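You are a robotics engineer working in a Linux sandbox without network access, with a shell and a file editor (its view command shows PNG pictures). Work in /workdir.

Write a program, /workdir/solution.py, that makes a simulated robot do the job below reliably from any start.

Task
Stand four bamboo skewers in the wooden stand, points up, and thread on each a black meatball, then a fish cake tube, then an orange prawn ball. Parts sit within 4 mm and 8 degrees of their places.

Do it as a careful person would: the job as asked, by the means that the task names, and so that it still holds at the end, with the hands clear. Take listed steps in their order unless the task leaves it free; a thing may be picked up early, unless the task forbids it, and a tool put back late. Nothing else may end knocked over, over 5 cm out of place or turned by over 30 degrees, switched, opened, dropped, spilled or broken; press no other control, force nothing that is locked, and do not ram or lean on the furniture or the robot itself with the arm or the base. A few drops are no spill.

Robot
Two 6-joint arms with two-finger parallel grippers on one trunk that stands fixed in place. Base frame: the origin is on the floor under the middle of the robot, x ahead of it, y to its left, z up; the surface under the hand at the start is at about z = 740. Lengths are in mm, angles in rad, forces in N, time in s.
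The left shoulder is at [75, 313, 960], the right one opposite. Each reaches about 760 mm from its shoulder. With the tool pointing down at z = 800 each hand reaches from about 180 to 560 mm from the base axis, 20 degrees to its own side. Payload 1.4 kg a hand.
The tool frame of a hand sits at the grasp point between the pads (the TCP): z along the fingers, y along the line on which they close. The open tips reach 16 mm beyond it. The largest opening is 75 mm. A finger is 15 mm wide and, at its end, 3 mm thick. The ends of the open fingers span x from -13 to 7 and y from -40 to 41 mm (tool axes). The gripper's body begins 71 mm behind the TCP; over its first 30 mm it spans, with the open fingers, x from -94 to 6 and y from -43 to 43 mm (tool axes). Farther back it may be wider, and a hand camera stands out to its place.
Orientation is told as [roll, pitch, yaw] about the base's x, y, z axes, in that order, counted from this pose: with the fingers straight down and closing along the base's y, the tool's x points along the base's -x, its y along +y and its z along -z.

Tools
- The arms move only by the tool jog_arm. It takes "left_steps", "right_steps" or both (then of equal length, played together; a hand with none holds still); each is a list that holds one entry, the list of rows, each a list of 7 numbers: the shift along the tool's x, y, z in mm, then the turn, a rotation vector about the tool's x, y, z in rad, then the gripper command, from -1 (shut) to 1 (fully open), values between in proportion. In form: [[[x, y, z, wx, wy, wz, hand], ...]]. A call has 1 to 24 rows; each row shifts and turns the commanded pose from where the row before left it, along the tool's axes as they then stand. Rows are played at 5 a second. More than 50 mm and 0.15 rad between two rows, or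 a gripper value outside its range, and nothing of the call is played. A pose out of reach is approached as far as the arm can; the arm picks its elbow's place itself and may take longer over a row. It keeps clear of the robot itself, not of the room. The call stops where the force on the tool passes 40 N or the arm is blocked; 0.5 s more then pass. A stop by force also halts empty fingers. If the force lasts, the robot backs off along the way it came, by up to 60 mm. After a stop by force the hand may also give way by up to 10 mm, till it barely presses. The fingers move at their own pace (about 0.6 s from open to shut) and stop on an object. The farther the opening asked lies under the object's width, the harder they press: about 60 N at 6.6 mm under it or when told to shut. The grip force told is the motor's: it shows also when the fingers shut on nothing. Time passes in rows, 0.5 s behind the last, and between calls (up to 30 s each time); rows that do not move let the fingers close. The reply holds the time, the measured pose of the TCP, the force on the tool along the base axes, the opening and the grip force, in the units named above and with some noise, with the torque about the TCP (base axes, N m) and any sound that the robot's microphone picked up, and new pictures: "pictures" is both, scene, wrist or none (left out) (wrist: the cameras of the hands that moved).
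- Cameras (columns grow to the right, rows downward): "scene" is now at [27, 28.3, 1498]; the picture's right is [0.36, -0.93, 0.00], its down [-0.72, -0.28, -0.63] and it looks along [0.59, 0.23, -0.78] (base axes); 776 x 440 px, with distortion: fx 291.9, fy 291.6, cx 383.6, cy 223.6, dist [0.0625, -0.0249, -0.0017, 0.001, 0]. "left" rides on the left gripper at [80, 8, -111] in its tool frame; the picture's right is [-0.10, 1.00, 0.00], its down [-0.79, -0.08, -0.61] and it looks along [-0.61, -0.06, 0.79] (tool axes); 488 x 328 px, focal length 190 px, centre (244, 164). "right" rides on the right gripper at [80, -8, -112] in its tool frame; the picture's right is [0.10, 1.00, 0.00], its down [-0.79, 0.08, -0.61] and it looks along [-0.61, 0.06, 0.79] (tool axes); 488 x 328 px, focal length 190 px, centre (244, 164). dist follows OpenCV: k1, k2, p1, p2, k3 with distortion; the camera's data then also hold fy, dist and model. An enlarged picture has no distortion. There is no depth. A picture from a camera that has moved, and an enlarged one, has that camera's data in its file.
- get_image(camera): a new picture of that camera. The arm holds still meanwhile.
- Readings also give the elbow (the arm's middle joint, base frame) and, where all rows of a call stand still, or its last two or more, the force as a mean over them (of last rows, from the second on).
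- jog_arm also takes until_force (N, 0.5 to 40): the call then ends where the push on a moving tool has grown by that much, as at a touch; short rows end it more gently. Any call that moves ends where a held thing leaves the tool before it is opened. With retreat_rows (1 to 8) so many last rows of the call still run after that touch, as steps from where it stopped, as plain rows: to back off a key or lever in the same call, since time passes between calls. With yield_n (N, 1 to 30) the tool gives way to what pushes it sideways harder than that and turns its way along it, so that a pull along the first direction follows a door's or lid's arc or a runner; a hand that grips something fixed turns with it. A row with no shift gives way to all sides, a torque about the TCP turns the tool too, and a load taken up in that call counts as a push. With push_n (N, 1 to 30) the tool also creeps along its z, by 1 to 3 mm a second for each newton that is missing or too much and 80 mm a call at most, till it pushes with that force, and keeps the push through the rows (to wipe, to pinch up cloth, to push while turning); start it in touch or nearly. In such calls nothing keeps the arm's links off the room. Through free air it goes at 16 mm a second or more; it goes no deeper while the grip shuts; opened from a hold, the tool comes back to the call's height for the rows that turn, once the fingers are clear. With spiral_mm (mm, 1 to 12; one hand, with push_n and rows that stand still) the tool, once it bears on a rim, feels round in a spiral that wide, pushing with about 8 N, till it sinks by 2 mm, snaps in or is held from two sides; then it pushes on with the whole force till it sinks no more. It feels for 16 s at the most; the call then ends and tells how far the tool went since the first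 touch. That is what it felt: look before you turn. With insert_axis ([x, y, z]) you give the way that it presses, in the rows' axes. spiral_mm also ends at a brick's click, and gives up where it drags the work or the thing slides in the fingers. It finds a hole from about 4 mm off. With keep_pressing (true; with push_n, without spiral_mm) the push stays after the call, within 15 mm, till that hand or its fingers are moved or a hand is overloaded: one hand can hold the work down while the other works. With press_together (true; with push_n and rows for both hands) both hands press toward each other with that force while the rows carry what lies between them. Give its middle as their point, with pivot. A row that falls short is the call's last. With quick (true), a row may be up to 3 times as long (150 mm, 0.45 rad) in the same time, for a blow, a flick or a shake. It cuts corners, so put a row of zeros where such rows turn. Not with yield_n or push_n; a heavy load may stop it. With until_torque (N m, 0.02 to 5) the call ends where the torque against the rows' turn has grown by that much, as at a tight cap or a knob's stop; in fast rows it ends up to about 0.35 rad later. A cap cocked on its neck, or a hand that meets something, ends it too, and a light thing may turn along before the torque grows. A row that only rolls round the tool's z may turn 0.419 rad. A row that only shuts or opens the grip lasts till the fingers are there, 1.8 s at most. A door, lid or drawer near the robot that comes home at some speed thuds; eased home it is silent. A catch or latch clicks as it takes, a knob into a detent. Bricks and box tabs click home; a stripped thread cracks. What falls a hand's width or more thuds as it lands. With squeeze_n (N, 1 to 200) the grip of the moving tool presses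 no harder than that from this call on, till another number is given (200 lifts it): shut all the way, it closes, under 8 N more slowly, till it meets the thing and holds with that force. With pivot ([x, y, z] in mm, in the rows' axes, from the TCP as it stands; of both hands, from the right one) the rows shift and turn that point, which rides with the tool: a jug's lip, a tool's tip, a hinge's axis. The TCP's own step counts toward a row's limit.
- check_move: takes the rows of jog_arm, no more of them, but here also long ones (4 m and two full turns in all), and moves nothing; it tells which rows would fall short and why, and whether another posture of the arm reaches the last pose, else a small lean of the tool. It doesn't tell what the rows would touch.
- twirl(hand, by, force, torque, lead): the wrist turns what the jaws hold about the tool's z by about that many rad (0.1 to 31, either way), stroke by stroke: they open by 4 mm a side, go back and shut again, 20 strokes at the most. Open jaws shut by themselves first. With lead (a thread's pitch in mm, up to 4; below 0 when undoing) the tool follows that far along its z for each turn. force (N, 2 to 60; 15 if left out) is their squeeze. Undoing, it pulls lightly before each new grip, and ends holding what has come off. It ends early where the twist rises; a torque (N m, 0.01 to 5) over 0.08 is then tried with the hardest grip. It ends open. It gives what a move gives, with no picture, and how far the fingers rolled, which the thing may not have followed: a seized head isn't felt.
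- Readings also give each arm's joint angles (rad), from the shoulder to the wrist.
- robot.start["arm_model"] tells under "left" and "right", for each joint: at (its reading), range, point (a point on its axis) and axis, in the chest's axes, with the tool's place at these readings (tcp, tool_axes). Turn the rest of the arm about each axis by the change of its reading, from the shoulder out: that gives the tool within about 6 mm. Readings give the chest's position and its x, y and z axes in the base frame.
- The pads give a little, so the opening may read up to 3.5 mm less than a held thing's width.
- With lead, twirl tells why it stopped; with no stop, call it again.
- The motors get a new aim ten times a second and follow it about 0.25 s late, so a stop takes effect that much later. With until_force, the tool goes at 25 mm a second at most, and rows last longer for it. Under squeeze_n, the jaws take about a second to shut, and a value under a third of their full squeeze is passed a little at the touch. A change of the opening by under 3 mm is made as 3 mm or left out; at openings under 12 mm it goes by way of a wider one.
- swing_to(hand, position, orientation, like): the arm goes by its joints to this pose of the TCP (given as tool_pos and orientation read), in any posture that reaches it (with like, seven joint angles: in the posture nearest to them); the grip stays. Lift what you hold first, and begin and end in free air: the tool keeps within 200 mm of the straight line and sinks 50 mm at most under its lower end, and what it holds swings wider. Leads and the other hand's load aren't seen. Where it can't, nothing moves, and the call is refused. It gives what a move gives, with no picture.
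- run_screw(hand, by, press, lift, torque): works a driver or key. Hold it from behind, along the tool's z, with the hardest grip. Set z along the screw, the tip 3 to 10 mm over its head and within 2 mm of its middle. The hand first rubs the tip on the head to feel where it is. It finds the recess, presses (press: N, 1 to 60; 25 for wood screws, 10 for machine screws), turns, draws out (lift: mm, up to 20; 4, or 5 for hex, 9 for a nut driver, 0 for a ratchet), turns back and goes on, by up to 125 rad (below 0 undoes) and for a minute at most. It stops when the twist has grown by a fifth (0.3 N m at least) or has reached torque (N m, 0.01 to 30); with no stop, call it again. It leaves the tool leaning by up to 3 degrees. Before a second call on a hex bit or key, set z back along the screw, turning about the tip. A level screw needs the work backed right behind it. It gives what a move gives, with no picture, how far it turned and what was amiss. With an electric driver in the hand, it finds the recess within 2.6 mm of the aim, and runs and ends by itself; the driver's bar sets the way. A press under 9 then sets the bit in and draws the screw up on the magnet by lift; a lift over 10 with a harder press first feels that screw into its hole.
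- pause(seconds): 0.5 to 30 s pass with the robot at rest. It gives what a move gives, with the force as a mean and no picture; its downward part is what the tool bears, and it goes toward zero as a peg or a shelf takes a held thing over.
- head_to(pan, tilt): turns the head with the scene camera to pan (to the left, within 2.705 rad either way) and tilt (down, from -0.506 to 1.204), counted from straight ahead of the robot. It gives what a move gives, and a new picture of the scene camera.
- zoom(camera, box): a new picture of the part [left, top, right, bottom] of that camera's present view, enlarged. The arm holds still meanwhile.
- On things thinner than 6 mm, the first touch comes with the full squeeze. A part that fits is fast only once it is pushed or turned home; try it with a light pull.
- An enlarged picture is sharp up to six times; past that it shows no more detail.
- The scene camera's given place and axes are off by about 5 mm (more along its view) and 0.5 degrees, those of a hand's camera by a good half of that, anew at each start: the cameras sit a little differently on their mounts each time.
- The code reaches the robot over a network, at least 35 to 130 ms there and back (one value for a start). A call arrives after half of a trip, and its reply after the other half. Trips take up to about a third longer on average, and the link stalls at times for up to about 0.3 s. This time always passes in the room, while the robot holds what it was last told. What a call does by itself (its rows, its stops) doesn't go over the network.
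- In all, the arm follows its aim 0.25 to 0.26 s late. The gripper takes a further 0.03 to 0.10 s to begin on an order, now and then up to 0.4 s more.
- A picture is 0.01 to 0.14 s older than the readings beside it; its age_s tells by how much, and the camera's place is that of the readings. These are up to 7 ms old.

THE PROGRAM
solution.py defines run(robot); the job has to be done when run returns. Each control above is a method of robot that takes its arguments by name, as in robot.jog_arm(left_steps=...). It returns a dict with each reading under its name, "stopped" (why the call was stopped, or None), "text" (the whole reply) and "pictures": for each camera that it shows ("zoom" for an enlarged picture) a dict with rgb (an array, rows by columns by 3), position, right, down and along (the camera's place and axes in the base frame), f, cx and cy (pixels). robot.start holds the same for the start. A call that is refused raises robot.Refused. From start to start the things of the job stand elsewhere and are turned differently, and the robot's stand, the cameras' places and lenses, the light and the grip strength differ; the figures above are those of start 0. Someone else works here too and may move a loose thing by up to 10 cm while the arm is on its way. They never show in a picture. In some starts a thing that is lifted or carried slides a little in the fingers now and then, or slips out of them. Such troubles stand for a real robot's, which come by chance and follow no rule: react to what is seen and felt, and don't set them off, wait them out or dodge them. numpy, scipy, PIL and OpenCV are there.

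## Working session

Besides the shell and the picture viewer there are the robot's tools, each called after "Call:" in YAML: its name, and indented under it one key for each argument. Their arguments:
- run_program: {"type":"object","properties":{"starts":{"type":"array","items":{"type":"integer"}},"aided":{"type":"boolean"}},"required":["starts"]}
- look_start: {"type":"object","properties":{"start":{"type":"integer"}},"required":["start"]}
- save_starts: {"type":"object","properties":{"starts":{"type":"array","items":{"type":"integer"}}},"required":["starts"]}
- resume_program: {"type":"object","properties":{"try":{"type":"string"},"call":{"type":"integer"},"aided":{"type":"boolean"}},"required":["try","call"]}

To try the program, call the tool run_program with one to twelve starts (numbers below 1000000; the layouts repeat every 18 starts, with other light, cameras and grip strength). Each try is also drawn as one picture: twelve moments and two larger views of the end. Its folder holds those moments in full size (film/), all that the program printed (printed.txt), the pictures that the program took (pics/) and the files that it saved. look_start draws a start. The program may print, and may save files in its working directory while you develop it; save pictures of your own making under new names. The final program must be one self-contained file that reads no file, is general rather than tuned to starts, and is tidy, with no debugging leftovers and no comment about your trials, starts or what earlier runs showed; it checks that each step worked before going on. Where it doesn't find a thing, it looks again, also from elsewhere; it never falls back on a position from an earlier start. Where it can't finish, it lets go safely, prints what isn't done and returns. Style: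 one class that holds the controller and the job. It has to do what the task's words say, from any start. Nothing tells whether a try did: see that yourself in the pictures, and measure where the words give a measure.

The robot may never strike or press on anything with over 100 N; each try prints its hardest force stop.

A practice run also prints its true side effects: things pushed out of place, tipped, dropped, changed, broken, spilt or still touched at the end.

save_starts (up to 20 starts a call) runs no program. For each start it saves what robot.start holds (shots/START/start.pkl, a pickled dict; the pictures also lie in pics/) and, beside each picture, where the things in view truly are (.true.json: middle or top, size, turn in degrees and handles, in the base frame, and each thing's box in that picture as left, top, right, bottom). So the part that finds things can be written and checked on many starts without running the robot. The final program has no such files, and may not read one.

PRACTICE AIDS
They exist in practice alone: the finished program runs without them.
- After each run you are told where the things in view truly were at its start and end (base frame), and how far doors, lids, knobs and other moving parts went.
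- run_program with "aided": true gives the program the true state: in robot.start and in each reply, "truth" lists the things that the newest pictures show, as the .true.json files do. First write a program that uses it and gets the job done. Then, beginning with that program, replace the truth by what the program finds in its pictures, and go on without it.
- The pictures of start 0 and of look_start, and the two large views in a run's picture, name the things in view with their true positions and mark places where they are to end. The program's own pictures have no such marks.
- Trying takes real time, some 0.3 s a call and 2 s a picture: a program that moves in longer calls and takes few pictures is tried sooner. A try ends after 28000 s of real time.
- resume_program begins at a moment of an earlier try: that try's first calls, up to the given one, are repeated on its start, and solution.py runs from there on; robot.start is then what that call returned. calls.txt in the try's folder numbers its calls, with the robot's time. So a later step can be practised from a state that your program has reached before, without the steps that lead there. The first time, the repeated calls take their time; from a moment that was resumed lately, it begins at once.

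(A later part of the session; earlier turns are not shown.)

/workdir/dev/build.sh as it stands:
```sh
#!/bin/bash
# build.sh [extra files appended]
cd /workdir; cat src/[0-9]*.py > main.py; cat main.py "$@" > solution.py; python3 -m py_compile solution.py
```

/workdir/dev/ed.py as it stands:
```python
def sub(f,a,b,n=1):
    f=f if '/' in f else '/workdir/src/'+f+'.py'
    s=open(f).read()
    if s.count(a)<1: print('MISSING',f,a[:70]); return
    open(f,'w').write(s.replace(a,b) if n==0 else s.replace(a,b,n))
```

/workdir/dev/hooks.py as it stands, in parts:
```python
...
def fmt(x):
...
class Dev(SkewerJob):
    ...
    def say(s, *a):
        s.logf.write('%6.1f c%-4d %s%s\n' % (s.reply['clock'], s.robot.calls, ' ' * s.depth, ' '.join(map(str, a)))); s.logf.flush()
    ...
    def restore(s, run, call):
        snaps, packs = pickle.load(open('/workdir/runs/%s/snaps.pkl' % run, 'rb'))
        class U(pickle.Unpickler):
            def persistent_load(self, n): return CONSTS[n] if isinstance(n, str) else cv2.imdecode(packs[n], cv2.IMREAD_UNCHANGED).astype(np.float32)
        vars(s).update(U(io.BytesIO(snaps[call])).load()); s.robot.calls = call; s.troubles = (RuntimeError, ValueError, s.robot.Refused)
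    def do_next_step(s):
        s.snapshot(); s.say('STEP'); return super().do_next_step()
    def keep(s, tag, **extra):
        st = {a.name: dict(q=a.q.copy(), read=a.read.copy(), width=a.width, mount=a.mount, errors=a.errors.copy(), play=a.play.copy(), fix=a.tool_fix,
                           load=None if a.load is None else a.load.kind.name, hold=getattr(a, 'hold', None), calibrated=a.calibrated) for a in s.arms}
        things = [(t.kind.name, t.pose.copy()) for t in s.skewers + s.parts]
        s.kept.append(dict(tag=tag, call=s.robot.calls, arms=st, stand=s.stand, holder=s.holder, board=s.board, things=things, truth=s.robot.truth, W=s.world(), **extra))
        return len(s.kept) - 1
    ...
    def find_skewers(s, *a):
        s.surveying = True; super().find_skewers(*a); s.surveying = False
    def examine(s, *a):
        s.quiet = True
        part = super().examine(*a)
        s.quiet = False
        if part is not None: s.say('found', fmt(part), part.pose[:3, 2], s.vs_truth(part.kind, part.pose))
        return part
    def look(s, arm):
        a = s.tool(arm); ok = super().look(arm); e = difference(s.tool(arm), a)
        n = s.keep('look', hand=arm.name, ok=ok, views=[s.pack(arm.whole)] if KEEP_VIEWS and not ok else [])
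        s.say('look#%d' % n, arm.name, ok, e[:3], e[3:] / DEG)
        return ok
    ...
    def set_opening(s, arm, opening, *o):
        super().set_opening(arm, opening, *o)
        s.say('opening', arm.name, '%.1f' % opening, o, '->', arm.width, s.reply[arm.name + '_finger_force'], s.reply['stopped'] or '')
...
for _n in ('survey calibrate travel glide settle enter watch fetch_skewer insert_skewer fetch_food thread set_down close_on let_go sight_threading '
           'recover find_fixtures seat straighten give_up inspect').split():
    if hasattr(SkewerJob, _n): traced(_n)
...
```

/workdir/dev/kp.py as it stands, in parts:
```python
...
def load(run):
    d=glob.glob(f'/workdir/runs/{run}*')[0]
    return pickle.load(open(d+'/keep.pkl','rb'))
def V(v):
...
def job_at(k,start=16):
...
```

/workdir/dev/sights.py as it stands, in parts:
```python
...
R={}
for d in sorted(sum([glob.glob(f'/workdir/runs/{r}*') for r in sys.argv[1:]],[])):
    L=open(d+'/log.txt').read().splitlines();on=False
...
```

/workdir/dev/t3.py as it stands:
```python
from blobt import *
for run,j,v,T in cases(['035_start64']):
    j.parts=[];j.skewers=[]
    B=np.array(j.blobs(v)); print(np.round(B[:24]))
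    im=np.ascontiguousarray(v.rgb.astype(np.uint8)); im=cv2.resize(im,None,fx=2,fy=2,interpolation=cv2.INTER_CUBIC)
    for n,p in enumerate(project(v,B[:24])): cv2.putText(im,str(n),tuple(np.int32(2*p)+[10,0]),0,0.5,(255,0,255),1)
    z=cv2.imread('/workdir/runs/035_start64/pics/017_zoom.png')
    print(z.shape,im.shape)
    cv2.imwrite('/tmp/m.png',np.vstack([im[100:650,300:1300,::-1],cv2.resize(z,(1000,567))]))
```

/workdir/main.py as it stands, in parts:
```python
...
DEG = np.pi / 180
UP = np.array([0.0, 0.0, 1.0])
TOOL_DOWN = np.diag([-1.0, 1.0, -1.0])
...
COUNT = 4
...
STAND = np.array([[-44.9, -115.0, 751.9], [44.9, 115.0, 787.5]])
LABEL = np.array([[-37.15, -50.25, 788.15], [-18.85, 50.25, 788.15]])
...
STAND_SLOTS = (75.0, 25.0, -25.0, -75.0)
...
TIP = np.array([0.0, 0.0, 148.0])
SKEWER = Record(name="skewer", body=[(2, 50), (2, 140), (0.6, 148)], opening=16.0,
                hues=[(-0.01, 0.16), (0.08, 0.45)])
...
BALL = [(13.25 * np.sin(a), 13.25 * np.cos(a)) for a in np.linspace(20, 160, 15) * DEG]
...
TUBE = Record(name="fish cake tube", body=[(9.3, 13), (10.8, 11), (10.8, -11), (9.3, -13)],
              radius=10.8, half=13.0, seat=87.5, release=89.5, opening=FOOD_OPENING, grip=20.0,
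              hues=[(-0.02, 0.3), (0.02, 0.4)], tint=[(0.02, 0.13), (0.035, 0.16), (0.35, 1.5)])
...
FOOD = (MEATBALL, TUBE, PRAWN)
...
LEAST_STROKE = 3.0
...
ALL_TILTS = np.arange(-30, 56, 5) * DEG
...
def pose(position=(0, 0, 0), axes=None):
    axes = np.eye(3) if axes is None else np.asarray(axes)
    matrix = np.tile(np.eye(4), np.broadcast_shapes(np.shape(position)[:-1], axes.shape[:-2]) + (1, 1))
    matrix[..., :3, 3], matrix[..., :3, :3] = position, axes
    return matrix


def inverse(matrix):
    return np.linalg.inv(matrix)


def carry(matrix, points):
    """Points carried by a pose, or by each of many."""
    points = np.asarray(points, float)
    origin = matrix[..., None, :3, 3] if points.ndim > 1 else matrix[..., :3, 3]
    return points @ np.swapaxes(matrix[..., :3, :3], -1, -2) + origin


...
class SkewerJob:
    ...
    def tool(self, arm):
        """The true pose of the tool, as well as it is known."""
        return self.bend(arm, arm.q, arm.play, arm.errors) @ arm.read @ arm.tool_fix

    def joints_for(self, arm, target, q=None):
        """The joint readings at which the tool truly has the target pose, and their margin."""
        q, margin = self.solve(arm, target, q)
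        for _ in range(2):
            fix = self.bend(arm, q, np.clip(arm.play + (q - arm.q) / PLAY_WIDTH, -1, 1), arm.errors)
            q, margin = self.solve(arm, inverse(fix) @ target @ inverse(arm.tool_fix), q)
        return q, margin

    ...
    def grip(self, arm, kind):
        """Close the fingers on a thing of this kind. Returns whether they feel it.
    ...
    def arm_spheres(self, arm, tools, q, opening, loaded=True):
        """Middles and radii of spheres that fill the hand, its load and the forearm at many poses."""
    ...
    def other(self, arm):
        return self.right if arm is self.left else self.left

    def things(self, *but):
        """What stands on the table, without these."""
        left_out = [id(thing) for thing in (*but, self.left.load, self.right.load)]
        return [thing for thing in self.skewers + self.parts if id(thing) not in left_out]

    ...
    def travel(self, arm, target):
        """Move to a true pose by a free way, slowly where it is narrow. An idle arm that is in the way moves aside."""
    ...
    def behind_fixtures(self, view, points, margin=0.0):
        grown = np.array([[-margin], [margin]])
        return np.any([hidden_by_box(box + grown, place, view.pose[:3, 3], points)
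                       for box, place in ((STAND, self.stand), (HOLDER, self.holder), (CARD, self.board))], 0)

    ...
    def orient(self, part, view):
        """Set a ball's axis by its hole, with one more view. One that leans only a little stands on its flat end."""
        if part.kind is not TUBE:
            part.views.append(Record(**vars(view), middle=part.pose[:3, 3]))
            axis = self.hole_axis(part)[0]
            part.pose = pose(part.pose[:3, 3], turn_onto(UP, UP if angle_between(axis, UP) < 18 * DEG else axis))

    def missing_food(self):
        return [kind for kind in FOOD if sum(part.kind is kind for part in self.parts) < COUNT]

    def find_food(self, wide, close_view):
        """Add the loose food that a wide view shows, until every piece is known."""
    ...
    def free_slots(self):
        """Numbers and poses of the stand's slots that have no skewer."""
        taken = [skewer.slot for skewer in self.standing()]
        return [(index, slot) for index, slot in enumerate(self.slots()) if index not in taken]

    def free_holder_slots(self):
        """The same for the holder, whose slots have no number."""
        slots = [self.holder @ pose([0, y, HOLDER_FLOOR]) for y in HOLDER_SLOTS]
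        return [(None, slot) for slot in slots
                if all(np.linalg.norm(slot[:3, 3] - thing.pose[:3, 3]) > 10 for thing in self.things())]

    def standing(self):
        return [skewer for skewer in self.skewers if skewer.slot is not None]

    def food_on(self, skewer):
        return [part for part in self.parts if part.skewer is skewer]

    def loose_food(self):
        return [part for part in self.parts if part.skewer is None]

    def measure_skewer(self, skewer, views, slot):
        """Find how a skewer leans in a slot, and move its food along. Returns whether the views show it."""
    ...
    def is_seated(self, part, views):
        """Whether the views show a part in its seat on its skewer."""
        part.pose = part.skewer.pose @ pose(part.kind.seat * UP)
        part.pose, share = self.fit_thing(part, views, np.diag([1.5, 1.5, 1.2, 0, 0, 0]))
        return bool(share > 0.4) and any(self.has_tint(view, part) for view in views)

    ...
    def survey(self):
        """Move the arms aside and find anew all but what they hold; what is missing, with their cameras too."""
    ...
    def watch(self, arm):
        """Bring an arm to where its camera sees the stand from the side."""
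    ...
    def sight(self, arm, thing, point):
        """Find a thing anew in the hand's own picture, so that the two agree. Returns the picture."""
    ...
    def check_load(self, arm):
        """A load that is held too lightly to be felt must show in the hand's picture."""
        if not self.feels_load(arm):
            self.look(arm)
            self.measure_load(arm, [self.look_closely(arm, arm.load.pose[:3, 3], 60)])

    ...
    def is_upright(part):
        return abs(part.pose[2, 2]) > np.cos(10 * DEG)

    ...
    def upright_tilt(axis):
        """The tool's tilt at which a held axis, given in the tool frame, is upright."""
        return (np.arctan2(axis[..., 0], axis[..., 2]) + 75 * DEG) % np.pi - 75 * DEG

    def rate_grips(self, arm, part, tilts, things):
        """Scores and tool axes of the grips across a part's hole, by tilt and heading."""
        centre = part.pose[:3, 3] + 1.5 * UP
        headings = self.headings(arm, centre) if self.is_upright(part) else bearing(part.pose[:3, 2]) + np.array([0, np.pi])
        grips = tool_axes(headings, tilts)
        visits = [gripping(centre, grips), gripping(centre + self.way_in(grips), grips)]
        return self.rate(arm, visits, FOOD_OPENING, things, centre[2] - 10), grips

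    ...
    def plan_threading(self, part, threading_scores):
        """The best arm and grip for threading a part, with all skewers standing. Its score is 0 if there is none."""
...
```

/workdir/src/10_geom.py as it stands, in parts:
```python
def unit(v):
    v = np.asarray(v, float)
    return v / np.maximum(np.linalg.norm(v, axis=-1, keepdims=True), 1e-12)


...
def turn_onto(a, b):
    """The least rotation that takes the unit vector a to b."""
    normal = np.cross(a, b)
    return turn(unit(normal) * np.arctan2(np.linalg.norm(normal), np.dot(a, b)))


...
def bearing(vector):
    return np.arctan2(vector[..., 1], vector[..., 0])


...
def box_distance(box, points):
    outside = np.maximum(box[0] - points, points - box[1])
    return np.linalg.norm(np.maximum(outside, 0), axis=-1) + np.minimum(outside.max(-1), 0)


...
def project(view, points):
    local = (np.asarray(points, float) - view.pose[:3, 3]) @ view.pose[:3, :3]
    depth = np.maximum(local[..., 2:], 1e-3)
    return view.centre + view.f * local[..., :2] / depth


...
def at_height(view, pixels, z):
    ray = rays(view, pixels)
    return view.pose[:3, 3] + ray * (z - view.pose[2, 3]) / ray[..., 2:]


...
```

```bash
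cd /workdir; sed -n 69,135p runs/035_start66/log.txt | cut -c1-200 | grep -v "found\|fit#2[2-9]"; cd dev; cat > t5.py <<'E'
from kp import *
K=load('035_start66')
for n in range(0,24):
    k=K[n];j,_,_=job_at(k);a=j.left
    m,r=j.arm_spheres(a,j.tool(a)[None],a.q[None],a.width,loaded=False)
    c=[t['centre'] for t in k['truth'] if 'meatball' in t['name'] and abs(t['centre'][0]-478)<20 and abs(t['centre'][1]-371)<20]
    print(n,k['call'],k['tag'],round((np.linalg.norm(m[0]-[479,374,762],axis=1)-r).min()-13),c)
E
python3 t5.py
```

```text
  66.9 c55   fetch_food plan(left meatball[336.8  68.9 752.5] 0.27) None
  66.9 c55    watch right
  66.9 c55     travel right P[ 321.6 -162.2  985. ] z[ 0.41  0.58 -0.71]
  70.7 c56      drive right 8 dq [ -379 -1137  1058  -464  -420  -460] err [ 3.9 -6.5 -2.9 -0.7  3.6  4.9] [0.06 0.85 2.89] F [-0.7, 3.3, -1.1] w 74.9 0.1 
  71.5 c57     opening right 75.0 () -> 74.9 0.0 
  72.2 c58     look#16 right True [-0.05 -1.06  0.4 ] [ 0.12 -0.1  -0.05]
  73.3 c59    opening left 39.0 () -> 39.1 0.0 
  73.3 c59    travel left P[318.3  68.6 805.7] z[ 0.34  0.01 -0.94]
  77.7 c60     drive left 17 dq [1437  258  462 -989  221  932] err [-2.2  3.5 -6.8 -7.8 -5.9  1.6] [ 2.83 -2.97  0.6 ] F [-3.0, 3.7, 0.6] w 39.1 0.0 
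  78.5 c61    look#17 left True [-0.32  0.32 -0.67] [ 0.08 -0.03 -0.06]
  78.5 c62    fit#18 meatball share 1.00 moved [-0.4  -0.22  0.21] [0. 0. 0.] est-true [-0.2 -0.5 -0.3] tilt 61.4/121.0
  78.5 c62    close_on left meatball[336.4  68.7 752.7] [1.4  0.01 0.53] array
  78.5 c62     glide left P[332.9  68.7 763.9] z[ 0.34  0.01 -0.94]
  80.5 c63      drive left 4 dq [ -30  136   -1 -131   -4  -29] err [ 4.4  9.6 -8.9 -9.3 -1.9  0.8] [ 1.93 -4.24 -1.14] F [-5.2, 3.9, 1.6] w 39.1 0.2 
  81.2 c64     look#19 left True [ 0.89 -0.58  0.39] [-0.13 -0.04 -0.02]
  81.2 c65     fit#20 meatball share 1.00 moved [-0.27  0.11  0.3 ] [0. 0. 0.] est-true [-0.5 -0.4  0. ] tilt 69.3/121.0
  81.2 c65     settle left [-1.   0.   7.5] [336.17  68.81 754.51] [2.00,1.00,2.00]
  82.5 c66      drive left 1 dq [ 0  4  0 19  8  0] err [-5.1  2.1 -0.2 -0.2 -2.1 -6.8] [ 0.69  1.64 -0.69] F [0.2, -0.7, -0.1] w 39.1 0.1 
  83.7 c67      drive left 1 dq [ 0  0  0  0 -8  0] err [ 0.4  2.3  0.2  3.8 -0.5  1.6] [-1.24  0.73 -0.91] F [-2.5, 0.9, 1.5] w 39.1 0.0 
  84.9 c68      drive left 1 dq [ 0 -7  0  0  0  0] err [-1.7  3.8 -2.5  8.1 -2.9 -1.1] [-1.19  1.26 -1.03] F [-0.7, 0.0, -2.4] w 39.1 0.1 
  86.1 c69      drive left 1 dq [ 0  0  0 -9  0  0] err [ 0.3 -6.2 -0.3 -6.4 -0.3  2.2] [ 2.08 -2.11  2.36] F [1.9, -3.3, -2.2] w 39.1 0.1 
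  87.3 c70      drive left 1 dq [ 0 10  0  0  0  0] err [-0.8 -0.6  1.5 -4.7 -4.  -3.3] [ 0.24 -0.55 -0.  ] F [-3.4, 0.6, 0.8] w 39.1 0.0 
  88.4 c71      drive left 1 dq [0 0 0 6 2 0] err [ 0.1  1.3  0.1  8.8  1.3 -1.3] [-1.71  1.8  -0.66] F [-2.4, 0.9, 1.4] w 39.1 0.0 
  89.6 c72      drive left 1 dq [ 0 -8  0  0  0  0] err [-1.6  4.8 -2.9  4.9 -1.5  0.1] [-0.48  0.82 -1.16] F [-1.9, 1.7, -1.5] w 39.1 0.0 
  90.6 c73      drive left 1 dq [ 0  0  0 -7  0  0] err [-0.1 -5.3  0.   3.1  1.2 -1.1] [0.35 0.06 1.71] F [0.2, -0.9, -2.3] w 39.1 0.1 
  90.6 c73      = True
  91.6 c74     opening left 27.5 () -> 28.1 0.2 
  92.9 c75     opening left 26.0 () -> 25.1 1.2 
  92.9 c75    glide left P[318.3  68.6 805.7] z[ 0.34  0.01 -0.94] 8
  95.0 c76     drive left 6 dq [  35 -151   21  128   11   36] err [ 4.3 -0.6  7.8  4.3  2.1  3.2] [-3.71  1.78 -1.67] F [2.8, -2.9, -2.2] w 25.1 1.1 
  95.0 c76   STEP
  95.0 c76   set_down left
  95.0 c76    travel left P[485.9 226.3 816.6] z[-0.13 -0.48 -0.87]
 101.4 c77     drive left 22 dq [-854  623 -914  744 -723  427] err [ -9.8 -12.6  29.9 -13.5   6.6  -6.1] [-4.    4.64 -1.75] F [-2.4, -0.1, 1.5] w 25.1 1.5 
 102.1 c78    look#21 left True [ 1.45  0.39 -1.87] [ 0.13 -0.07 -0.15]
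 102.1 c78    glide left P[489.7 240.8 776.6] z[-0.13 -0.48 -0.87] 8
 104.2 c79     drive left 5 dq [-21 108 -53 -44  -2 -27] err [ 2.   4.2 -2.4  0.4  0.1  1.6] [-0.18 -0.9  -1.27] F [-6.0, -2.1, 1.7] w 25.1 0.9 
 104.2 c79    settle left [ 0.62 -0.01 10.07] [488.04 234.57 762.7 ] [4,4,1.00]
 105.2 c80     drive left 1 dq [ 0 11  0  0  0  0] err [ -0.2   7.1 -12.2   0.7  -0.5  -2.1] [ 2.2   0.36 -0.75] F [-4.4, -1.5, 1.7] w 25.1 1.4 
 105.2 c80     = True
 105.2 c80    let_go left
 106.1 c81     opening left 39.0 () -> 39.1 0.1 
 106.1 c81    glide left P[482.  230.9 814.9] z[-0.12 -0.48 -0.87] 8
 108.3 c82     drive left 6 dq [  24 -138   75   44    1   30] err [ 0.1  1.9  2.2 -1.5  0.8  4.2] [-0.48 -0.05 -1.3 ] F [5.3, 0.2, -1.7] w 39.1 0.0 
 108.3 c82   survey
 108.3 c82    travel left P[ 250.  470. 1000.] z[ 0.  0. -1.]
 112.3 c83     drive left 15 dq [ -580  -861   394   260   498 -1360] err [-2.3 -7.7 -6.8  6.   1.  -6.2] [-0.8   0.65  3.55] F [3.9, 2.5, 0.0] w 39.1 0.0 
 112.3 c83    travel right P[ 250. -470. 1000.] z[ 0.  0. -1.]
 116.8 c84     drive right 17 dq [-1018   463  -576   811   432   273] err [-3.5  7.5 -1.9 -2.7 -1.6 -2.7] [ 0.58 -1.4  -1.51] F [-3.4, 3.4, -3.1] w 74.9 0.1 
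 116.8 c84    find_fixtures
 116.8 c97   STEP
0 9 fit 297 [[479.0, 369.0, 762.0]]
1 9 fit 297 [[479.0, 369.0, 762.0]]
2 9 fit 297 [[479.0, 369.0, 762.0]]
3 9 fit 297 [[479.0, 369.0, 762.0]]
4 19 look 296 [[479.0, 369.0, 762.0]]
5 22 look 248 [[479.0, 369.0, 762.0]]
6 25 look 245 [[479.0, 369.0, 762.0]]
7 28 look 288 [[479.0, 369.0, 762.0]]
8 31 look 256 [[479.0, 369.0, 762.0]]
9 34 look 247 [[479.0, 369.0, 762.0]]
10 39 look 297 [[479.0, 369.0, 762.0]]
11 42 look 297 [[479.0, 369.0, 762.0]]
12 45 look 297 [[479.0, 369.0, 762.0]]
13 48 look 297 [[479.0, 369.0, 762.0]]
14 51 look 297 [[479.0, 369.0, 762.0]]
15 54 look 297 [[479.0, 369.0, 762.0]]
16 58 look 297 [[479.0, 369.0, 762.0]]
17 61 look 293 [[479.0, 369.0, 762.0]]
18 62 fit 293 [[479.0, 369.0, 762.0]]
19 64 look 277 [[479.0, 369.0, 762.0]]
20 65 fit 277 [[479.0, 369.0, 762.0]]
21 78 look 49 [[479.0, 369.0, 762.0]]
22 90 fit 309 [[476.0, 374.0, 762.0]]
23 90 fit 309 [[476.0, 374.0, 762.0]]
```

```bash
cd /workdir/dev; cat > t5.py <<'E'
from kp import *
K=load('035_start66')
k=K[21];j,_,_=job_at(k);a=j.left
T=j.tool(a);print(T)
ball=carry(K[22]['W'],[479,369,762]);ball2=carry(K[22]['W'],[476,374,762]);print(ball,ball2)
for p in ([482,230.9,814.9],[489.7,240.8,776.6],[489.7,240.8,771],[492,241,769]):
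    t=pose(p,T[:3,:3]);q=j.joints_for(a,t[None])[0]
    m,r=j.arm_spheres(a,t[None],q,a.width,loaded=False)
    d=np.linalg.norm(m[0]-ball,axis=1)-r-13.25;i=d.argmin()
    print(p,d.min().round(1),i,len(r),carry(inverse(t),m[0,i]),r[i],'ball in tool',carry(inverse(t),ball),'lens',(inverse(a.tool_fix)@a.mount)[:3,3])
E
python3 t5.py; ls /workdir/runs/035_start66/film
```

```text
[[ -0.22  -0.97  -0.13 483.43]
 [ -0.84   0.25  -0.48 231.3 ]
 [  0.49   0.    -0.87 813.02]
 [  0.     0.     0.     1.  ]]
[476.29 363.91 762.  ] [473.31 368.91 762.  ]
[482, 230.9, 814.9] 45.3 223 325 [-78.8   24.09 -53.2 ] 11.542857142857143 ball in tool [-136.89   38.76  -16.8 ] lens [  79.34    9.16 -113.06]
[489.7, 240.8, 776.6] 11.5 223 325 [-78.8   24.09 -53.2 ] 11.542857142857143 ball in tool [-107.97   43.81  -44.41] lens [  79.34    9.16 -113.06]
[489.7, 240.8, 771] 8.1 241 325 [-79.93  24.25 -57.7 ] 11.70357142857143 ball in tool [-105.2    43.82  -49.28] lens [  79.34    9.16 -113.06]
[492, 241, 769] 7.9 241 325 [-79.93  24.25 -57.7 ] 11.70357142857143 ball in tool [-103.55   46.    -50.63] lens [  79.34    9.16 -113.06]
00_0s.png
01_36s.png
02_63s.png
03_101s.png
04_148s.png
05_190s.png
06_261s.png
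07_325s.png
08_455s.png
09_628s.png
10_696s.png
11_752s.png
```

```bash
cd /workdir && cat > /tmp/e.py <<'E'
import sys; sys.path.insert(0,'/workdir/dev')
from ed import sub
# finger base corners
sub('25_plan','''for x in xs for side in (-1, 1)]
''','''for x in xs for side in (-1, 1)]
            rows += [[front + 4, side * (opening / 2 + thick - 4), z, 4] for side in (-1, 1) if thick > 10]
''')
# label, doubt
sub('45_survey','''            shown &= (np.abs(under - floor) < 12) & ~self.behind_fixtures(view, points, 5)
''','''            shown &= (np.abs(under - floor) < 12) & ~self.behind_fixtures(view, points, 5)
            shown &= box_distance(LABEL, carry(inverse(self.stand), at_height(view, project(view, points), LABEL[0, 2]))) > 3
''')
sub('45_survey','''        if best is not None:
            self.orient(best, view)
        return best
''','''        if best is not None:
            self.orient(best, view)
            centre = best.pose[:3, 3]
            best.sure = centre[2] < STAND[1, 2] and all(np.linalg.norm(centre - place) > 12 for place in self.doubted)
        return best
''')
sub('45_survey','''        """The piece of food of one of these kinds that a close view shows near a point, or None."""
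''','''        """The piece of food of one of these kinds that a close view shows near a point, or None.

        It is not taken as sure if it lies on the stand, or where a hand has reached for one in vain.
        """
''')
sub('45_survey','''sum(part.kind is kind for part in self.parts) < COUNT]''','''sum(part.kind is kind and part.sure for part in self.parts) < COUNT]''')
sub('20_arm','''        self.parts, self.skewers, self.clutter = [], [], np.zeros((0, 4))
''','''        self.parts, self.skewers, self.doubted, self.clutter = [], [], [], np.zeros((0, 4))
''')
sub('50_ready','''        """Add the skewers that stand in the stand, with their food, and those in the holder."""
        for block, slots in ((self.stand, self.free_slots()), (self.holder, self.free_holder_slots())):
            view = close_view(carry(block, 835 * UP), 160) if len(self.skewers) < COUNT else None
            for index, slot in slots:
                if len(self.skewers) == COUNT:
                    return
                skewer = Record(kind=SKEWER, pose=slot, slot=index)
                for kind in FOOD[::-1] if block is self.stand else ():
                    part = Record(kind=kind, skewer=skewer, views=[])
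                    if self.is_seated(part, [view]):
                        self.parts.append(part)
                if self.measure_skewer(skewer, [view], slot) or self.food_on(skewer):
                    self.skewers.append(skewer)
''','''        """Add the skewers that stand in the stand, with their food, and those in the holder."""
        view = close_view(carry(self.stand, 835 * UP), 160)
        for skewer in self.standing():
            self.find_threaded_food(skewer, view)
        for index, slot in self.free_slots():
            skewer = Record(kind=SKEWER, pose=slot, slot=index)
            self.find_threaded_food(skewer, view)
            if self.measure_skewer(skewer, [view], slot) or self.food_on(skewer):
                self.skewers.append(skewer)
        if len(self.skewers) < COUNT:
            view = close_view(carry(self.holder, 835 * UP), 160)
            for index, slot in self.free_holder_slots():
                skewer = Record(kind=SKEWER, pose=slot, slot=index)
                if len(self.skewers) < COUNT and self.measure_skewer(skewer, [view], slot):
                    self.skewers.append(skewer)

    def find_threaded_food(self, skewer, view):
        for kind in self.missing_food()[::-1]:
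            part = Record(kind=kind, skewer=skewer, views=[], sure=True)
            if all(other.kind is not kind for other in self.food_on(skewer)) and self.is_seated(part, [view]):
                self.parts.append(part)
''')
sub('50_ready','''        for arm in self.arms:
            if (self.missing_food() or len(self.skewers) < COUNT) and arm.calibrated and arm.load is None:
                self.watch(arm)
                self.find_skewers(partial(self.look_closely, arm))
                self.find_food(arm.whole, partial(self.look_closely, arm))
''','''        for go_to, arm in product((self.watch, self.overlook), self.arms):
            if (self.missing_food() or len(self.skewers) < COUNT) and arm.calibrated and arm.load is None:
                go_to(arm)
                self.find_skewers(partial(self.look_closely, arm))
                self.find_food(arm.whole, partial(self.look_closely, arm))
        self.parts = [part for part in self.parts if part.sure or part.kind in self.missing_food()]
''')
sub('50_ready','''    def calibrate(self, arm):''','''    def overlook(self, arm):
        """Bring an arm to somewhere over its half of the table, and look."""
        place = self.random.normal(carry(self.board, [-250, 210 * arm.side, 970]), [10, 30, 10])
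        self.travel(arm, pose(place, TOOL_DOWN))
        self.look(arm)

    def calibrate(self, arm):''')
sub('60_handle','''        if share < 0.5:
            raise RuntimeError(f"the {thing.kind.name} is no longer where it was seen")''','''        if share < (0.68 if thing.kind is TUBE else 0.5):
            raise RuntimeError(f"the {thing.kind.name} is no longer where it was seen")''')
sub('60_handle','''        axis = part.pose[:3, 2]
        self.orient(part, self.sight(arm, part, point))
''','''        axis = part.pose[:3, 2]
        self.doubted.append(part.pose[:3, 3])
        self.orient(part, self.sight(arm, part, point))
''')
sub('60_handle','''            self.check_load(arm)
        arm.way_out = None
''','''            self.check_load(arm)
        self.doubted.pop()
        arm.way_out, part.sure = None, True
''')
sub('70_job','''        return (part for part in self.loose_food() if self.plan_threading(part, threading_scores).score < 0.8)''',
'''        return (part for part in self.loose_food() if part.sure and self.plan_threading(part, threading_scores).score < 0.8)''')
sub('70_job','''        parts = [part for part in self.loose_food() if part.kind is kind]
''','''        parts = [part for part in self.loose_food() if part.kind is kind]
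        parts = [part for part in parts if part.sure] or parts
''')
# end grip
sub('60_handle','''    def rate_grips(self, arm, part, tilts, things):
        """Scores and tool axes of the grips across a part's hole, by tilt and heading."""
        centre = part.pose[:3, 3] + 1.5 * UP
        headings = self.headings(arm, centre) if self.is_upright(part) else bearing(part.pose[:3, 2]) + np.array([0, np.pi])
''','''    def rate_grips(self, arm, part, tilts, things, by_ends=False):
        """Scores and tool axes of the grips across a part's hole, or by its ends, by tilt and heading."""
        centre = part.pose[:3, 3] + 1.5 * UP
        along_hole = bearing(part.pose[:3, 2]) + np.array([0, np.pi])
        headings = self.headings(arm, centre) if self.is_upright(part) else along_hole + by_ends * np.pi / 2
''')
sub('60_handle','''        """The best arm and grip for setting a part down upright elsewhere. Its score is 0 if there is none."""
        best = Record(score=0.0)
        for arm in self.arms:
            scores, grips = self.rate_grips(arm, part, ALL_TILTS, self.things(part))
            needed = self.upright_tilt(part.pose[:3, 2] @ grips)
            scores *= np.exp(-np.maximum(np.abs(needed - 15 * DEG) - 30 * DEG, 0) / (15 * DEG))
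''','''        """The best arm and grip for setting a part down elsewhere, upright if it can. Its score is 0 if there is none."""
        best = Record(score=0.0)
        for by_ends, arm in product((False, True), self.arms):
            scores, grips = self.rate_grips(arm, part, ALL_TILTS, self.things(part), by_ends)
            needed = self.upright_tilt(part.pose[:3, 2] @ grips)
            scores *= 0.001 if by_ends else np.exp(-np.maximum(np.abs(needed - 15 * DEG) - 30 * DEG, 0) / (15 * DEG))
''')
sub('60_handle','''        if not self.grip(arm, thing.kind):
            self.set_opening(arm, thing.kind.opening)
            raise RuntimeError(f"the {arm.name} fingers don't feel the {thing.kind.name}")
        axes = hold[:3, :3] if thing.kind.body is BALL else turn_onto(hold[:3, 2], unit(hold[:3, 2] * [1, 0, 1])) @ hold[:3, :3]
''','''        axes, by_ends = hold[:3, :3], abs(hold[1, 2]) > 0.9
        if not self.grip(arm, thing.kind, by_ends):
            self.set_opening(arm, thing.kind.opening)
            raise RuntimeError(f"the {arm.name} fingers don't feel the {thing.kind.name}")
        if thing.kind.body is not BALL and not by_ends:
            axes = turn_onto(axes[:, 2], unit(axes[:, 2] * [1, 0, 1])) @ axes
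''')
sub('20_arm','''    def grip(self, arm, kind):''','''    def grip(self, arm, kind, by_ends):''')
sub('20_arm','''        for narrower in (0.0, 0.5, 1.0):
            self.set_opening(arm, kind.grip + LEAST_STROKE - narrower)
''','''        width = kind.grip + by_ends * 2 * (kind.half - kind.radius)
        for narrower in (0.0, 0.5, 1.0):
            self.set_opening(arm, width + LEAST_STROKE - narrower)
''')
E
python3 /tmp/e.py; grep -n "def carry" -A5 src/10_geom.py | head; dev/build.sh dev/hooks.py; cd dev; python3 t3.py; python3 - <<'E'
import pickle
s,_=pickle.load(open('/workdir/runs/035_start62/snaps.pkl','rb'));print(sorted(s))
E
```

```text
32:def carry(matrix, points):
33-    """Points carried by a pose, or by each of many."""
34-    points = np.asarray(points, float)
35-    origin = matrix[..., None, :3, 3] if points.ndim > 1 else matrix[..., :3, 3]
36-    return points @ np.swapaxes(matrix[..., :3, :3], -1, -2) + origin
37-
[[ 461.  346.  762.]
 [ 340.  159.  752.]
 [ 492.  210.  762.]
 [ 444. -165.  762.]
 [ 563.  316.  762.]
 [ 366. -159.  752.]
 [ 365.  309.  753.]
 [ 635.   85.  762.]
 [ 671.  377.  762.]
 [ 401.  -29.  762.]
 [ 403.   65.  762.]
 [ 271.  470.  752.]
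 [ 679.   83.  762.]
 [ 669.  -99.  798.]
 [ 662. -248.  798.]
 [ 518.  174.  800.]
 [ 519.  -44.  800.]
 [ 518.   66.  800.]
 [ 518.  126.  800.]
 [ 520.  100.  800.]
 [ 521.   20.  800.]
 [ 669. -134.  798.]
 [ 712.  -81.  762.]
 [ 672. -220.  798.]]
(443, 776, 3) (886, 1552, 3)
[18, 37, 57, 72, 99, 110, 134, 146, 172, 186, 211, 225, 256, 267, 292, 306, 331, 342, 367, 378, 405, 416, 440, 462, 476, 503, 513, 541, 552, 574, 589, 617, 627, 635, 643, 651, 659, 667, 675, 683, 691, 699]
```

```bash
cd /workdir && python3 - <<'E'
import re,sys
sys.path.insert(0,'dev')
from ed import sub
sub('/workdir/dev/hooks.py',"s.robot.calls = call; s.troubles = (RuntimeError, ValueError, s.robot.Refused)","""s.robot.calls = call; s.troubles = (RuntimeError, ValueError, s.robot.Refused)
        vars(s).setdefault('doubted', [])
        for p in s.parts: vars(p).setdefault('sure', True)""")
sub('/workdir/dev/hooks.py',"s.say('found', fmt(part), part.pose[:3, 2],","s.say('found' if part.sure else 'found DOUBT', fmt(part), part.pose[:3, 2],")
sub('/workdir/dev/hooks.py',"'recover find_fixtures seat","'recover find_fixtures overlook seat")
E
echo 'RESUME=("035_start62",627)' > /tmp/r.py; dev/build.sh dev/hooks.py /tmp/r.py
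```

```text
(no output)
```

Call:
resume_program:
  try: "035_start62"
  call: 627
  aided: true

```text
start 62: the program ran to its end; ended at 1186 s after 314 calls; force stops 0; side effects: none; picture: runs/036_start62/film.png
truly, at the start (base frame, mm): bamboo skewer middle [662.0, -120.0, 834.0], turned -90.0 degrees; pierced meatball middle [347.0, 117.0, 752.0], turned -167.0 degrees; fish cake tube middle [624.0, 14.0, 763.0], turned 52.0 degrees; pierced prawn ball middle [430.0, -91.0, 762.0], turned -138.0 degrees; bamboo skewer middle [662.0, -160.0, 834.0], turned -90.0 degrees; pierced meatball middle [434.0, 220.0, 762.0], turned -23.0 degrees; fish cake tube middle [556.0, 335.0, 763.0], turned -136.0 degrees; pierced prawn ball middle [488.0, -124.0, 762.0], turned 109.0 degrees; bamboo skewer middle [662.0, -200.0, 834.0], turned -90.0 degrees; pierced meatball middle [495.0, 311.0, 762.0], turned -164.0 degrees; fish cake tube middle [699.0, 206.0, 763.0], turned 104.0 degrees; pierced prawn ball middle [349.0, -160.0, 752.0], turned 164.0 degrees; bamboo skewer middle [662.0, -240.0, 834.0], turned -90.0 degrees; pierced meatball middle [393.0, 315.0, 762.0], turned -114.0 degrees; pierced prawn ball middle [534.0, -186.0, 762.0], turned -40.0 degrees; skewer stand middle [477.0, 60.0, 769.0], turned -90.0 degrees
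truly, at the end (base frame, mm): bamboo skewer middle [477.0, -15.0, 836.0], turned -92.0 degrees; pierced meatball middle [476.0, 135.0, 824.0], turned -158.0 degrees; fish cake tube middle [476.0, -16.0, 849.0], turned -34.0 degrees; pierced prawn ball middle [477.0, 135.0, 875.0], turned -90.0 degrees; bamboo skewer middle [478.0, 35.0, 836.0], turned -90.0 degrees; pierced meatball middle [477.0, 84.0, 824.0], turned -3.0 degrees; fish cake tube middle [477.0, 134.0, 849.0], turned -177.0 degrees; pierced prawn ball middle [478.0, 35.0, 875.0], turned 101.0 degrees; bamboo skewer middle [477.0, 85.0, 836.0], turned -90.0 degrees; pierced meatball middle [477.0, 35.0, 824.0], turned -162.0 degrees; fish cake tube middle [480.0, 35.0, 849.0], turned 112.0 degrees; pierced prawn ball middle [477.0, -15.0, 875.0], turned 173.0 degrees; bamboo skewer middle [477.0, 135.0, 836.0], turned -89.0 degrees; pierced meatball middle [477.0, -15.0, 824.0], turned -106.0 degrees; fish cake tube middle [478.0, 86.0, 849.0], turned 96.0 degrees; pierced prawn ball middle [476.0, 85.0, 875.0], turned -34.0 degrees
All four skewers stand in the stand, each with a meatball, a tube and a prawn ball.
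WORST 3.0 mm 2 deg clock 1186 calls 940 pics 125 cpu 25
```

```bash
cd /workdir/dev && cat > offs.py <<'E'
from kp import *
R={}
for d in sorted(sum([glob.glob(f'/workdir/runs/{r}*') for r in sys.argv[1:]],[])):
    K=pickle.load(open(d+'/keep.pkl','rb')); k=K[-1]
    if 'All four' not in open(d+'/printed.txt').read(): continue
    T=k['truth'];y0=min((-40,60,110),key=lambda y:abs(y-k['stand'][1,3]))
    est={}
    for f in K[-16:]:
        if f['tag']=='fit':
            p=carry(inverse(f['stand']),carry(f['place'],TIP/2 if f['kind']=='skewer' else np.zeros(3)))
            est[f['kind'],min(STAND_SLOTS,key=lambda y:abs(y-p[1]))]=p
    for y in STAND_SLOTS:
        for n,kn,z in (('bamboo','skewer',836),('meatball','meatball',824),('tube','fish cake tube',849.5),('prawn','prawn ball',875)):
            c=min((np.subtract(t['centre'],[477,y0+y,z]) for t in T if n in t['name'] and 'centre' in t),key=np.linalg.norm)
            e=est.get((kn,y),np.full(3,np.nan))-[0,y,z]
            R.setdefault(n,[]).append((np.linalg.norm(c),np.linalg.norm(e[:2]),d[-11:],c,e))
for n,v in R.items():
    a=np.array([x[:2] for x in v]);print(n,len(v),'true',np.percentile(a[:,0],[50,90,99,100]),'est',np.nanpercentile(a[:,1],[50,90,99,100]))
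    for x in sorted(v,key=lambda x:-x[0]-np.nan_to_num(x[1]))[:6]: print('   ',x[2:])
E
python3 offs.py 028 029 030 031 032 035 036
```

```text
bamboo 104 true [0.   1.   1.41 1.41] est [0.45 0.75 0.9  0.9 ]
    ('031_start48', array([ 1., -1.,  0.]), array([ 0.38, -0.77, -0.35]))
    ('030_start44', array([1., 1., 0.]), array([0.47, 0.69, 0.03]))
    ('030_start43', array([-1.,  0.,  0.]), array([-0.56,  0.68, -0.29]))
    ('035_start63', array([ 1., -1.,  0.]), array([ 0.32, -0.29, -0.27]))
    ('030_start39', array([-1.,  0.,  0.]), array([-0.84, -0.06, -0.14]))
    ('029_start35', array([ 1., -1.,  0.]), array([ 0.14, -0.38, -0.19]))
meatball 104 true [1.   1.   1.41 1.41] est [0.6  1.06 1.58 1.65]
    ('032_start57', array([-1., -1.,  0.]), array([-1.33, -0.99,  0.51]))
    ('030_start43', array([-1.,  1.,  0.]), array([-0.72,  1.38,  0.59]))
    ('030_start41', array([-1.,  1.,  0.]), array([-0.89,  0.79,  0.43]))
    ('031_start47', array([-1.,  1.,  0.]), array([-1.02,  0.6 ,  0.27]))
    ('031_start48', array([ 0., -1.,  0.]), array([ 0.37, -1.54,  0.36]))
    ('030_start37', array([-1.,  0.,  0.]), array([-1.38, -0.06,  0.2 ]))
tube 104 true [1.12 2.29 3.02 3.04] est [0.86 2.   2.57 2.79]
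    ('036_start62', array([ 3. ,  0. , -0.5]), array([ 2.33, -0.48, -0.01]))
    ('031_start47', array([ 3. ,  0. , -0.5]), array([2.17, 0.19, 0.06]))
    ('032_start57', array([-2. ,  0. , -0.5]), array([-2.78,  0.19, -0.24]))
    ('030_start43', array([-2. , -1. , -0.5]), array([-2.34, -0.61, -0.36]))
    ('029_start36', array([ 0. , -2. , -0.5]), array([-0.6 , -2.51, -0.12]))
    ('032_start57', array([-2. ,  1. , -0.5]), array([-1.94,  1.01, -0.32]))
prawn 104 true [1.   1.   1.41 1.41] est [0.62 0.99 1.27 1.4 ]
    ('030_start41', array([-1., -1.,  0.]), array([-0.83, -0.84,  0.07]))
    ('031_start50', array([ 1., -1.,  0.]), array([ 0.5 , -1.05,  0.38]))
    ('032_start53', array([-1., -1.,  0.]), array([-0.78, -0.62,  0.18]))
    ('036_start62', array([-1.,  0.,  0.]), array([-1.34, -0.42,  0.44]))
    ('031_start46', array([ 1., -1.,  0.]), array([ 0.36, -0.82,  0.32]))
    ('030_start44', array([-1.,  1.,  0.]), array([-0.68,  0.55, -0.07]))
```

```bash
cd /workdir && python3 - <<'E'
import re
s=open('dev/fault.py').read()
s=re.sub(r'FAULTS = .*\n.*\n','''FAULTS = {"64": [("quit","food",3,0)], "67": [("blind",0,0,0)], "68": [("blind",0,0,0)], "69": [("drop","food",3,0.9),("drop","food",6,0.9),("drop","food",8,0.6),("drop","food",13,0.9)], "*": []}
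''',s,count=1)
s+='''    def find_food(s, wide, close_view):
        if s.fault and s.fault[0][0] == 'blind' and s.left.calibrated and wide.pose[2, 3] > 1300: s.say('BLIND'); return
        super().find_food(wide, close_view)
    def do_next_step(s):
        r = super().do_next_step(); s.n['steps'] = s.n.get('steps', 0) + 1
        if s.fault and s.fault[0][0] == 'blind' and s.n['steps'] in (2, 14, 24) : s.survey()
        return r
'''
open('dev/fault.py','w').write(s)
E
dev/build.sh dev/hooks.py dev/fault.py
```

```text
(no output)
```

Call:
run_program:
  starts: [64,67,68,69]
  aided: true

```text
start 64: the program ran to its end; ended at 419 s after 333 calls; force stops 0; side effects: none; picture: runs/037_start64/film.png
truly, at the start (base frame, mm): bamboo skewer middle [662.0, -120.0, 834.0], turned -90.0 degrees; pierced meatball middle [369.0, 306.0, 752.0], turned -48.0 degrees; fish cake tube middle [639.0, 79.0, 763.0], turned -84.0 degrees; pierced prawn ball middle [398.0, -34.0, 762.0], turned 3.0 degrees; bamboo skewer middle [662.0, -160.0, 834.0], turned -90.0 degrees; pierced meatball middle [461.0, 340.0, 762.0], turned -148.0 degrees; fish cake tube middle [568.0, 313.0, 763.0], turned 143.0 degrees; pierced prawn ball middle [399.0, 61.0, 762.0], turned 22.0 degrees; bamboo skewer middle [662.0, -200.0, 834.0], turned -90.0 degrees; pierced meatball middle [342.0, 155.0, 753.0], turned 58.0 degrees; fish cake tube middle [682.0, 77.0, 763.0], turned 1.0 degrees; pierced prawn ball middle [364.0, -163.0, 752.0], turned -132.0 degrees; bamboo skewer middle [662.0, -240.0, 834.0], turned -90.0 degrees; pierced meatball middle [493.0, 208.0, 762.0], turned 75.0 degrees; fish cake tube middle [676.0, 374.0, 763.0], turned 132.0 degrees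; pierced prawn ball middle [439.0, -169.0, 762.0], turned -25.0 degrees
truly, at the end (base frame, mm): 
FAULT [('quit', 'food', 3, 0)] /workdir/runs/037_start64
Not done: 2 meatball(s) to thread, 4 fish cake tube(s) to thread, 4 prawn ball(s) to thread, the last check.
 clock 419 calls 332 pics 155 cpu 40

start 67: the program ran to its end; ended at 1045 s after 794 calls; force stops 0; side effects: none; picture: runs/037_start67/film.png
truly, at the start (base frame, mm): bamboo skewer middle [662.0, -70.0, 834.0], turned -90.0 degrees; pierced meatball middle [365.0, 252.0, 752.0], turned 169.0 degrees; fish cake tube middle [619.0, 228.0, 763.0], turned 95.0 degrees; pierced prawn ball middle [349.0, 52.0, 752.0], turned -75.0 degrees; bamboo skewer middle [662.0, -110.0, 834.0], turned -90.0 degrees; pierced meatball middle [395.0, 349.0, 762.0], turned -63.0 degrees; fish cake tube middle [548.0, 409.0, 763.0], turned -140.0 degrees; pierced prawn ball middle [526.0, -119.0, 762.0], turned 117.0 degrees; bamboo skewer middle [662.0, -150.0, 834.0], turned -90.0 degrees; pierced meatball middle [408.0, 401.0, 762.0], turned 125.0 degrees; fish cake tube middle [689.0, 194.0, 763.0], turned 172.0 degrees; pierced prawn ball middle [487.0, -48.0, 762.0], turned 15.0 degrees; bamboo skewer middle [662.0, -190.0, 834.0], turned -90.0 degrees; pierced meatball middle [374.0, 149.0, 752.0], turned -14.0 degrees; fish cake tube middle [651.0, 448.0, 763.0], turned -111.0 degrees; pierced prawn ball middle [375.0, -15.0, 752.0], turned 179.0 degrees
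truly, at the end (base frame, mm): bamboo skewer middle [477.0, 35.0, 836.0], turned -92.0 degrees; pierced meatball middle [476.0, 85.0, 824.0], turned -174.0 degrees; fish cake tube middle [477.0, 185.0, 849.0], turned 91.0 degrees; pierced prawn ball middle [478.0, 185.0, 875.0], turned -51.0 degrees; bamboo skewer middle [477.0, 85.0, 836.0], turned -91.0 degrees; pierced meatball middle [477.0, 185.0, 824.0], turned -88.0 degrees; fish cake tube middle [479.0, 135.0, 849.0], turned -150.0 degrees; pierced prawn ball middle [477.0, 36.0, 875.0], turned 134.0 degrees; bamboo skewer middle [477.0, 135.0, 836.0], turned -90.0 degrees; pierced meatball middle [477.0, 135.0, 824.0], turned 99.0 degrees; fish cake tube middle [478.0, 85.0, 849.0], turned -171.0 degrees; pierced prawn ball middle [477.0, 135.0, 875.0], turned -4.0 degrees; bamboo skewer middle [477.0, 185.0, 836.0], turned -89.0 degrees; pierced meatball middle [476.0, 35.0, 824.0], turned -9.0 degrees; fish cake tube middle [477.0, 35.0, 849.0], turned -123.0 degrees; pierced prawn ball middle [476.0, 84.0, 875.0], turned -169.0 degrees
FAULT [('blind', 0, 0, 0)] /workdir/runs/037_start67
Looking again, as no further fish cake tube was found.
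All four skewers stand in the stand, each with a meatball, a tube and a prawn ball.
WORST 2.1 mm 1 deg clock 1045 calls 793 pics 404 cpu 202

start 68: the program ran to its end; ended at 1692 s after 1224 calls; force stops 0; side effects: none; picture: runs/037_start68/film.png
truly, at the start (base frame, mm): bamboo skewer middle [662.0, -220.0, 834.0], turned -90.0 degrees; pierced meatball middle [459.0, 302.0, 762.0], turned 23.0 degrees; fish cake tube middle [633.0, 127.0, 763.0], turned 175.0 degrees; pierced prawn ball middle [400.0, -75.0, 762.0], turned -85.0 degrees; bamboo skewer middle [662.0, -260.0, 834.0], turned -90.0 degrees; pierced meatball middle [349.0, 5.0, 752.0], turned -31.0 degrees; fish cake tube middle [563.0, 211.0, 763.0], turned -141.0 degrees; pierced prawn ball middle [379.0, -159.0, 753.0], turned -101.0 degrees; bamboo skewer middle [662.0, -300.0, 834.0], turned -90.0 degrees; pierced meatball middle [379.0, 74.0, 752.0], turned 126.0 degrees; fish cake tube middle [567.0, -98.0, 763.0], turned 132.0 degrees; pierced prawn ball middle [335.0, -244.0, 753.0], turned 139.0 degrees; bamboo skewer middle [662.0, -340.0, 834.0], turned -90.0 degrees; pierced meatball middle [352.0, 166.0, 752.0], turned -77.0 degrees; fish cake tube middle [699.0, 230.0, 763.0], turned 31.0 degrees; pierced prawn ball middle [351.0, -91.0, 752.0], turned 12.0 degrees
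truly, at the end (base frame, mm): bamboo skewer middle [477.0, -115.0, 836.0], turned -93.0 degrees; pierced meatball middle [477.0, 34.0, 824.0], turned -8.0 degrees; fish cake tube middle [478.0, -15.0, 849.0], turned -179.0 degrees; pierced prawn ball middle [477.0, -15.0, 875.0], turned -85.0 degrees; bamboo skewer middle [476.0, -65.0, 836.0], turned -90.0 degrees; pierced meatball middle [477.0, -116.0, 824.0], turned -65.0 degrees; fish cake tube middle [477.0, 34.0, 849.0], turned -166.0 degrees; pierced prawn ball middle [379.0, -159.0, 753.0], turned -100.0 degrees; bamboo skewer middle [478.0, -15.0, 836.0], turned -90.0 degrees; pierced meatball middle [476.0, -66.0, 824.0], turned 139.0 degrees; fish cake tube middle [476.0, -65.0, 849.0], turned -175.0 degrees; pierced prawn ball middle [477.0, 34.0, 875.0], turned 114.0 degrees; bamboo skewer middle [477.0, 34.0, 836.0], turned -90.0 degrees; pierced meatball middle [478.0, -15.0, 824.0], turned -66.0 degrees; fish cake tube middle [479.0, -115.0, 849.0], turned 27.0 degrees; pierced prawn ball middle [477.0, -65.0, 875.0], turned -23.0 degrees
FAULT [('blind', 0, 0, 0)] /workdir/runs/037_start68
Looking again, as no further prawn ball is within reach.
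Looking again, as no further prawn ball is within reach.
Looking again, as no further prawn ball is within reach.
Looking again, as no further prawn ball is within reach.
Looking again, as no further prawn ball is within reach.
Looking again, as no further prawn ball is within reach.
Looking again, as no further prawn ball is within reach.
Looking again, as no further prawn ball is within reach.
Looking again, as no further prawn ball is within reach.
Looking again, as no further prawn ball is within reach.
Looking again, as no further prawn ball is within reach.
Looking again, as no further prawn ball is within reach.
Looking again, as no further prawn ball is within reach.
Looking again, as no further prawn ball is within reach.
Not done: 1 prawn ball(s) to thread, the last check.
WORST 50.0 mm 2 deg clock 1692 calls 1223 pics 684 cpu 369

start 69: the program ran to its end; ended at 1203 s after 1135 calls; force stops 0; side effects: none; picture: runs/037_start69/film.png
truly, at the start (base frame, mm): bamboo skewer middle [662.0, -220.0, 834.0], turned -90.0 degrees; pierced meatball middle [505.0, 170.0, 762.0], turned -100.0 degrees; fish cake tube middle [601.0, 47.0, 763.0], turned -23.0 degrees; pierced prawn ball middle [338.0, -60.0, 752.0], turned -43.0 degrees; bamboo skewer middle [662.0, -260.0, 834.0], turned -90.0 degrees; pierced meatball middle [340.0, 293.0, 753.0], turned -147.0 degrees; fish cake tube middle [566.0, 304.0, 763.0], turned -21.0 degrees; pierced prawn ball middle [425.0, -222.0, 762.0], turned -91.0 degrees; bamboo skewer middle [662.0, -300.0, 834.0], turned -90.0 degrees; pierced meatball middle [373.0, -1.0, 752.0], turned -32.0 degrees; fish cake tube middle [626.0, 91.0, 763.0], turned -106.0 degrees; pierced prawn ball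 middle [480.0, -204.0, 762.0], turned 162.0 degrees; bamboo skewer middle [662.0, -340.0, 834.0], turned -90.0 degrees; pierced meatball middle [520.0, 124.0, 762.0], turned 140.0 degrees; fish cake tube middle [618.0, 182.0, 763.0], turned -174.0 degrees; pierced prawn ball middle [533.0, -322.0, 762.0], turned 58.0 degrees
truly, at the end (base frame, mm): bamboo skewer middle [477.0, -115.0, 836.0], turned -95.0 degrees; pierced meatball middle [481.0, -41.0, 800.0], turned -89.0 degrees; fish cake tube middle [601.0, 47.0, 763.0], turned -23.0 degrees; pierced prawn ball middle [338.0, -60.0, 752.0], turned -43.0 degrees; bamboo skewer middle [477.0, -65.0, 836.0], turned -92.0 degrees; pierced meatball middle [476.0, -15.0, 824.0], turned 17.0 degrees; fish cake tube middle [566.0, 304.0, 763.0], turned -21.0 degrees; pierced prawn ball middle [425.0, -222.0, 762.0], turned -91.0 degrees; bamboo skewer middle [476.0, -15.0, 836.0], turned -92.0 degrees; pierced meatball middle [477.0, -65.0, 824.0], turned -29.0 degrees; fish cake tube middle [626.0, 91.0, 763.0], turned -106.0 degrees; pierced prawn ball middle [480.0, -204.0, 762.0], turned 162.0 degrees; bamboo skewer middle [478.0, 35.0, 836.0], turned -91.0 degrees; pierced meatball middle [478.0, 35.0, 824.0], turned 126.0 degrees; fish cake tube middle [618.0, 182.0, 763.0], turned -174.0 degrees; pierced prawn ball middle [533.0, -322.0, 762.0], turned 58.0 degrees
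FAULT [('drop', 'food', 3, 0.9), ('drop', 'food', 6, 0.9), ('drop', 'food', 8, 0.6), ('drop', 'food', 13, 0.9)] /workdir/runs/037_start69
Looking again, as the meatball doesn't show in the left hand.
Looking again, as no further meatball was found.
Looking again, as no further meatball is within reach.
Looking again, as no further meatball was found.
Looking again, as no further meatball was found.
Looking again, as no further meatball was found.
Looking again, as no further meatball was found.
Looking again, as no further meatball was found.
Looking again, as no further meatball is within reach.
Looking again, as no further meatball was found.
Looking again, as no further meatball was found.
Looking again, as no further meatball was found.
Looking again, as no further meatball was found.
Looking again, as no further meatball was found.
Not done: 1 meatball(s) to thread, 4 fish cake tube(s) to thread, 4 prawn ball(s) to thread, the last check.
WORST 221.6 mm 0 deg clock 1203 calls 1134 pics 801 cpu 367
```

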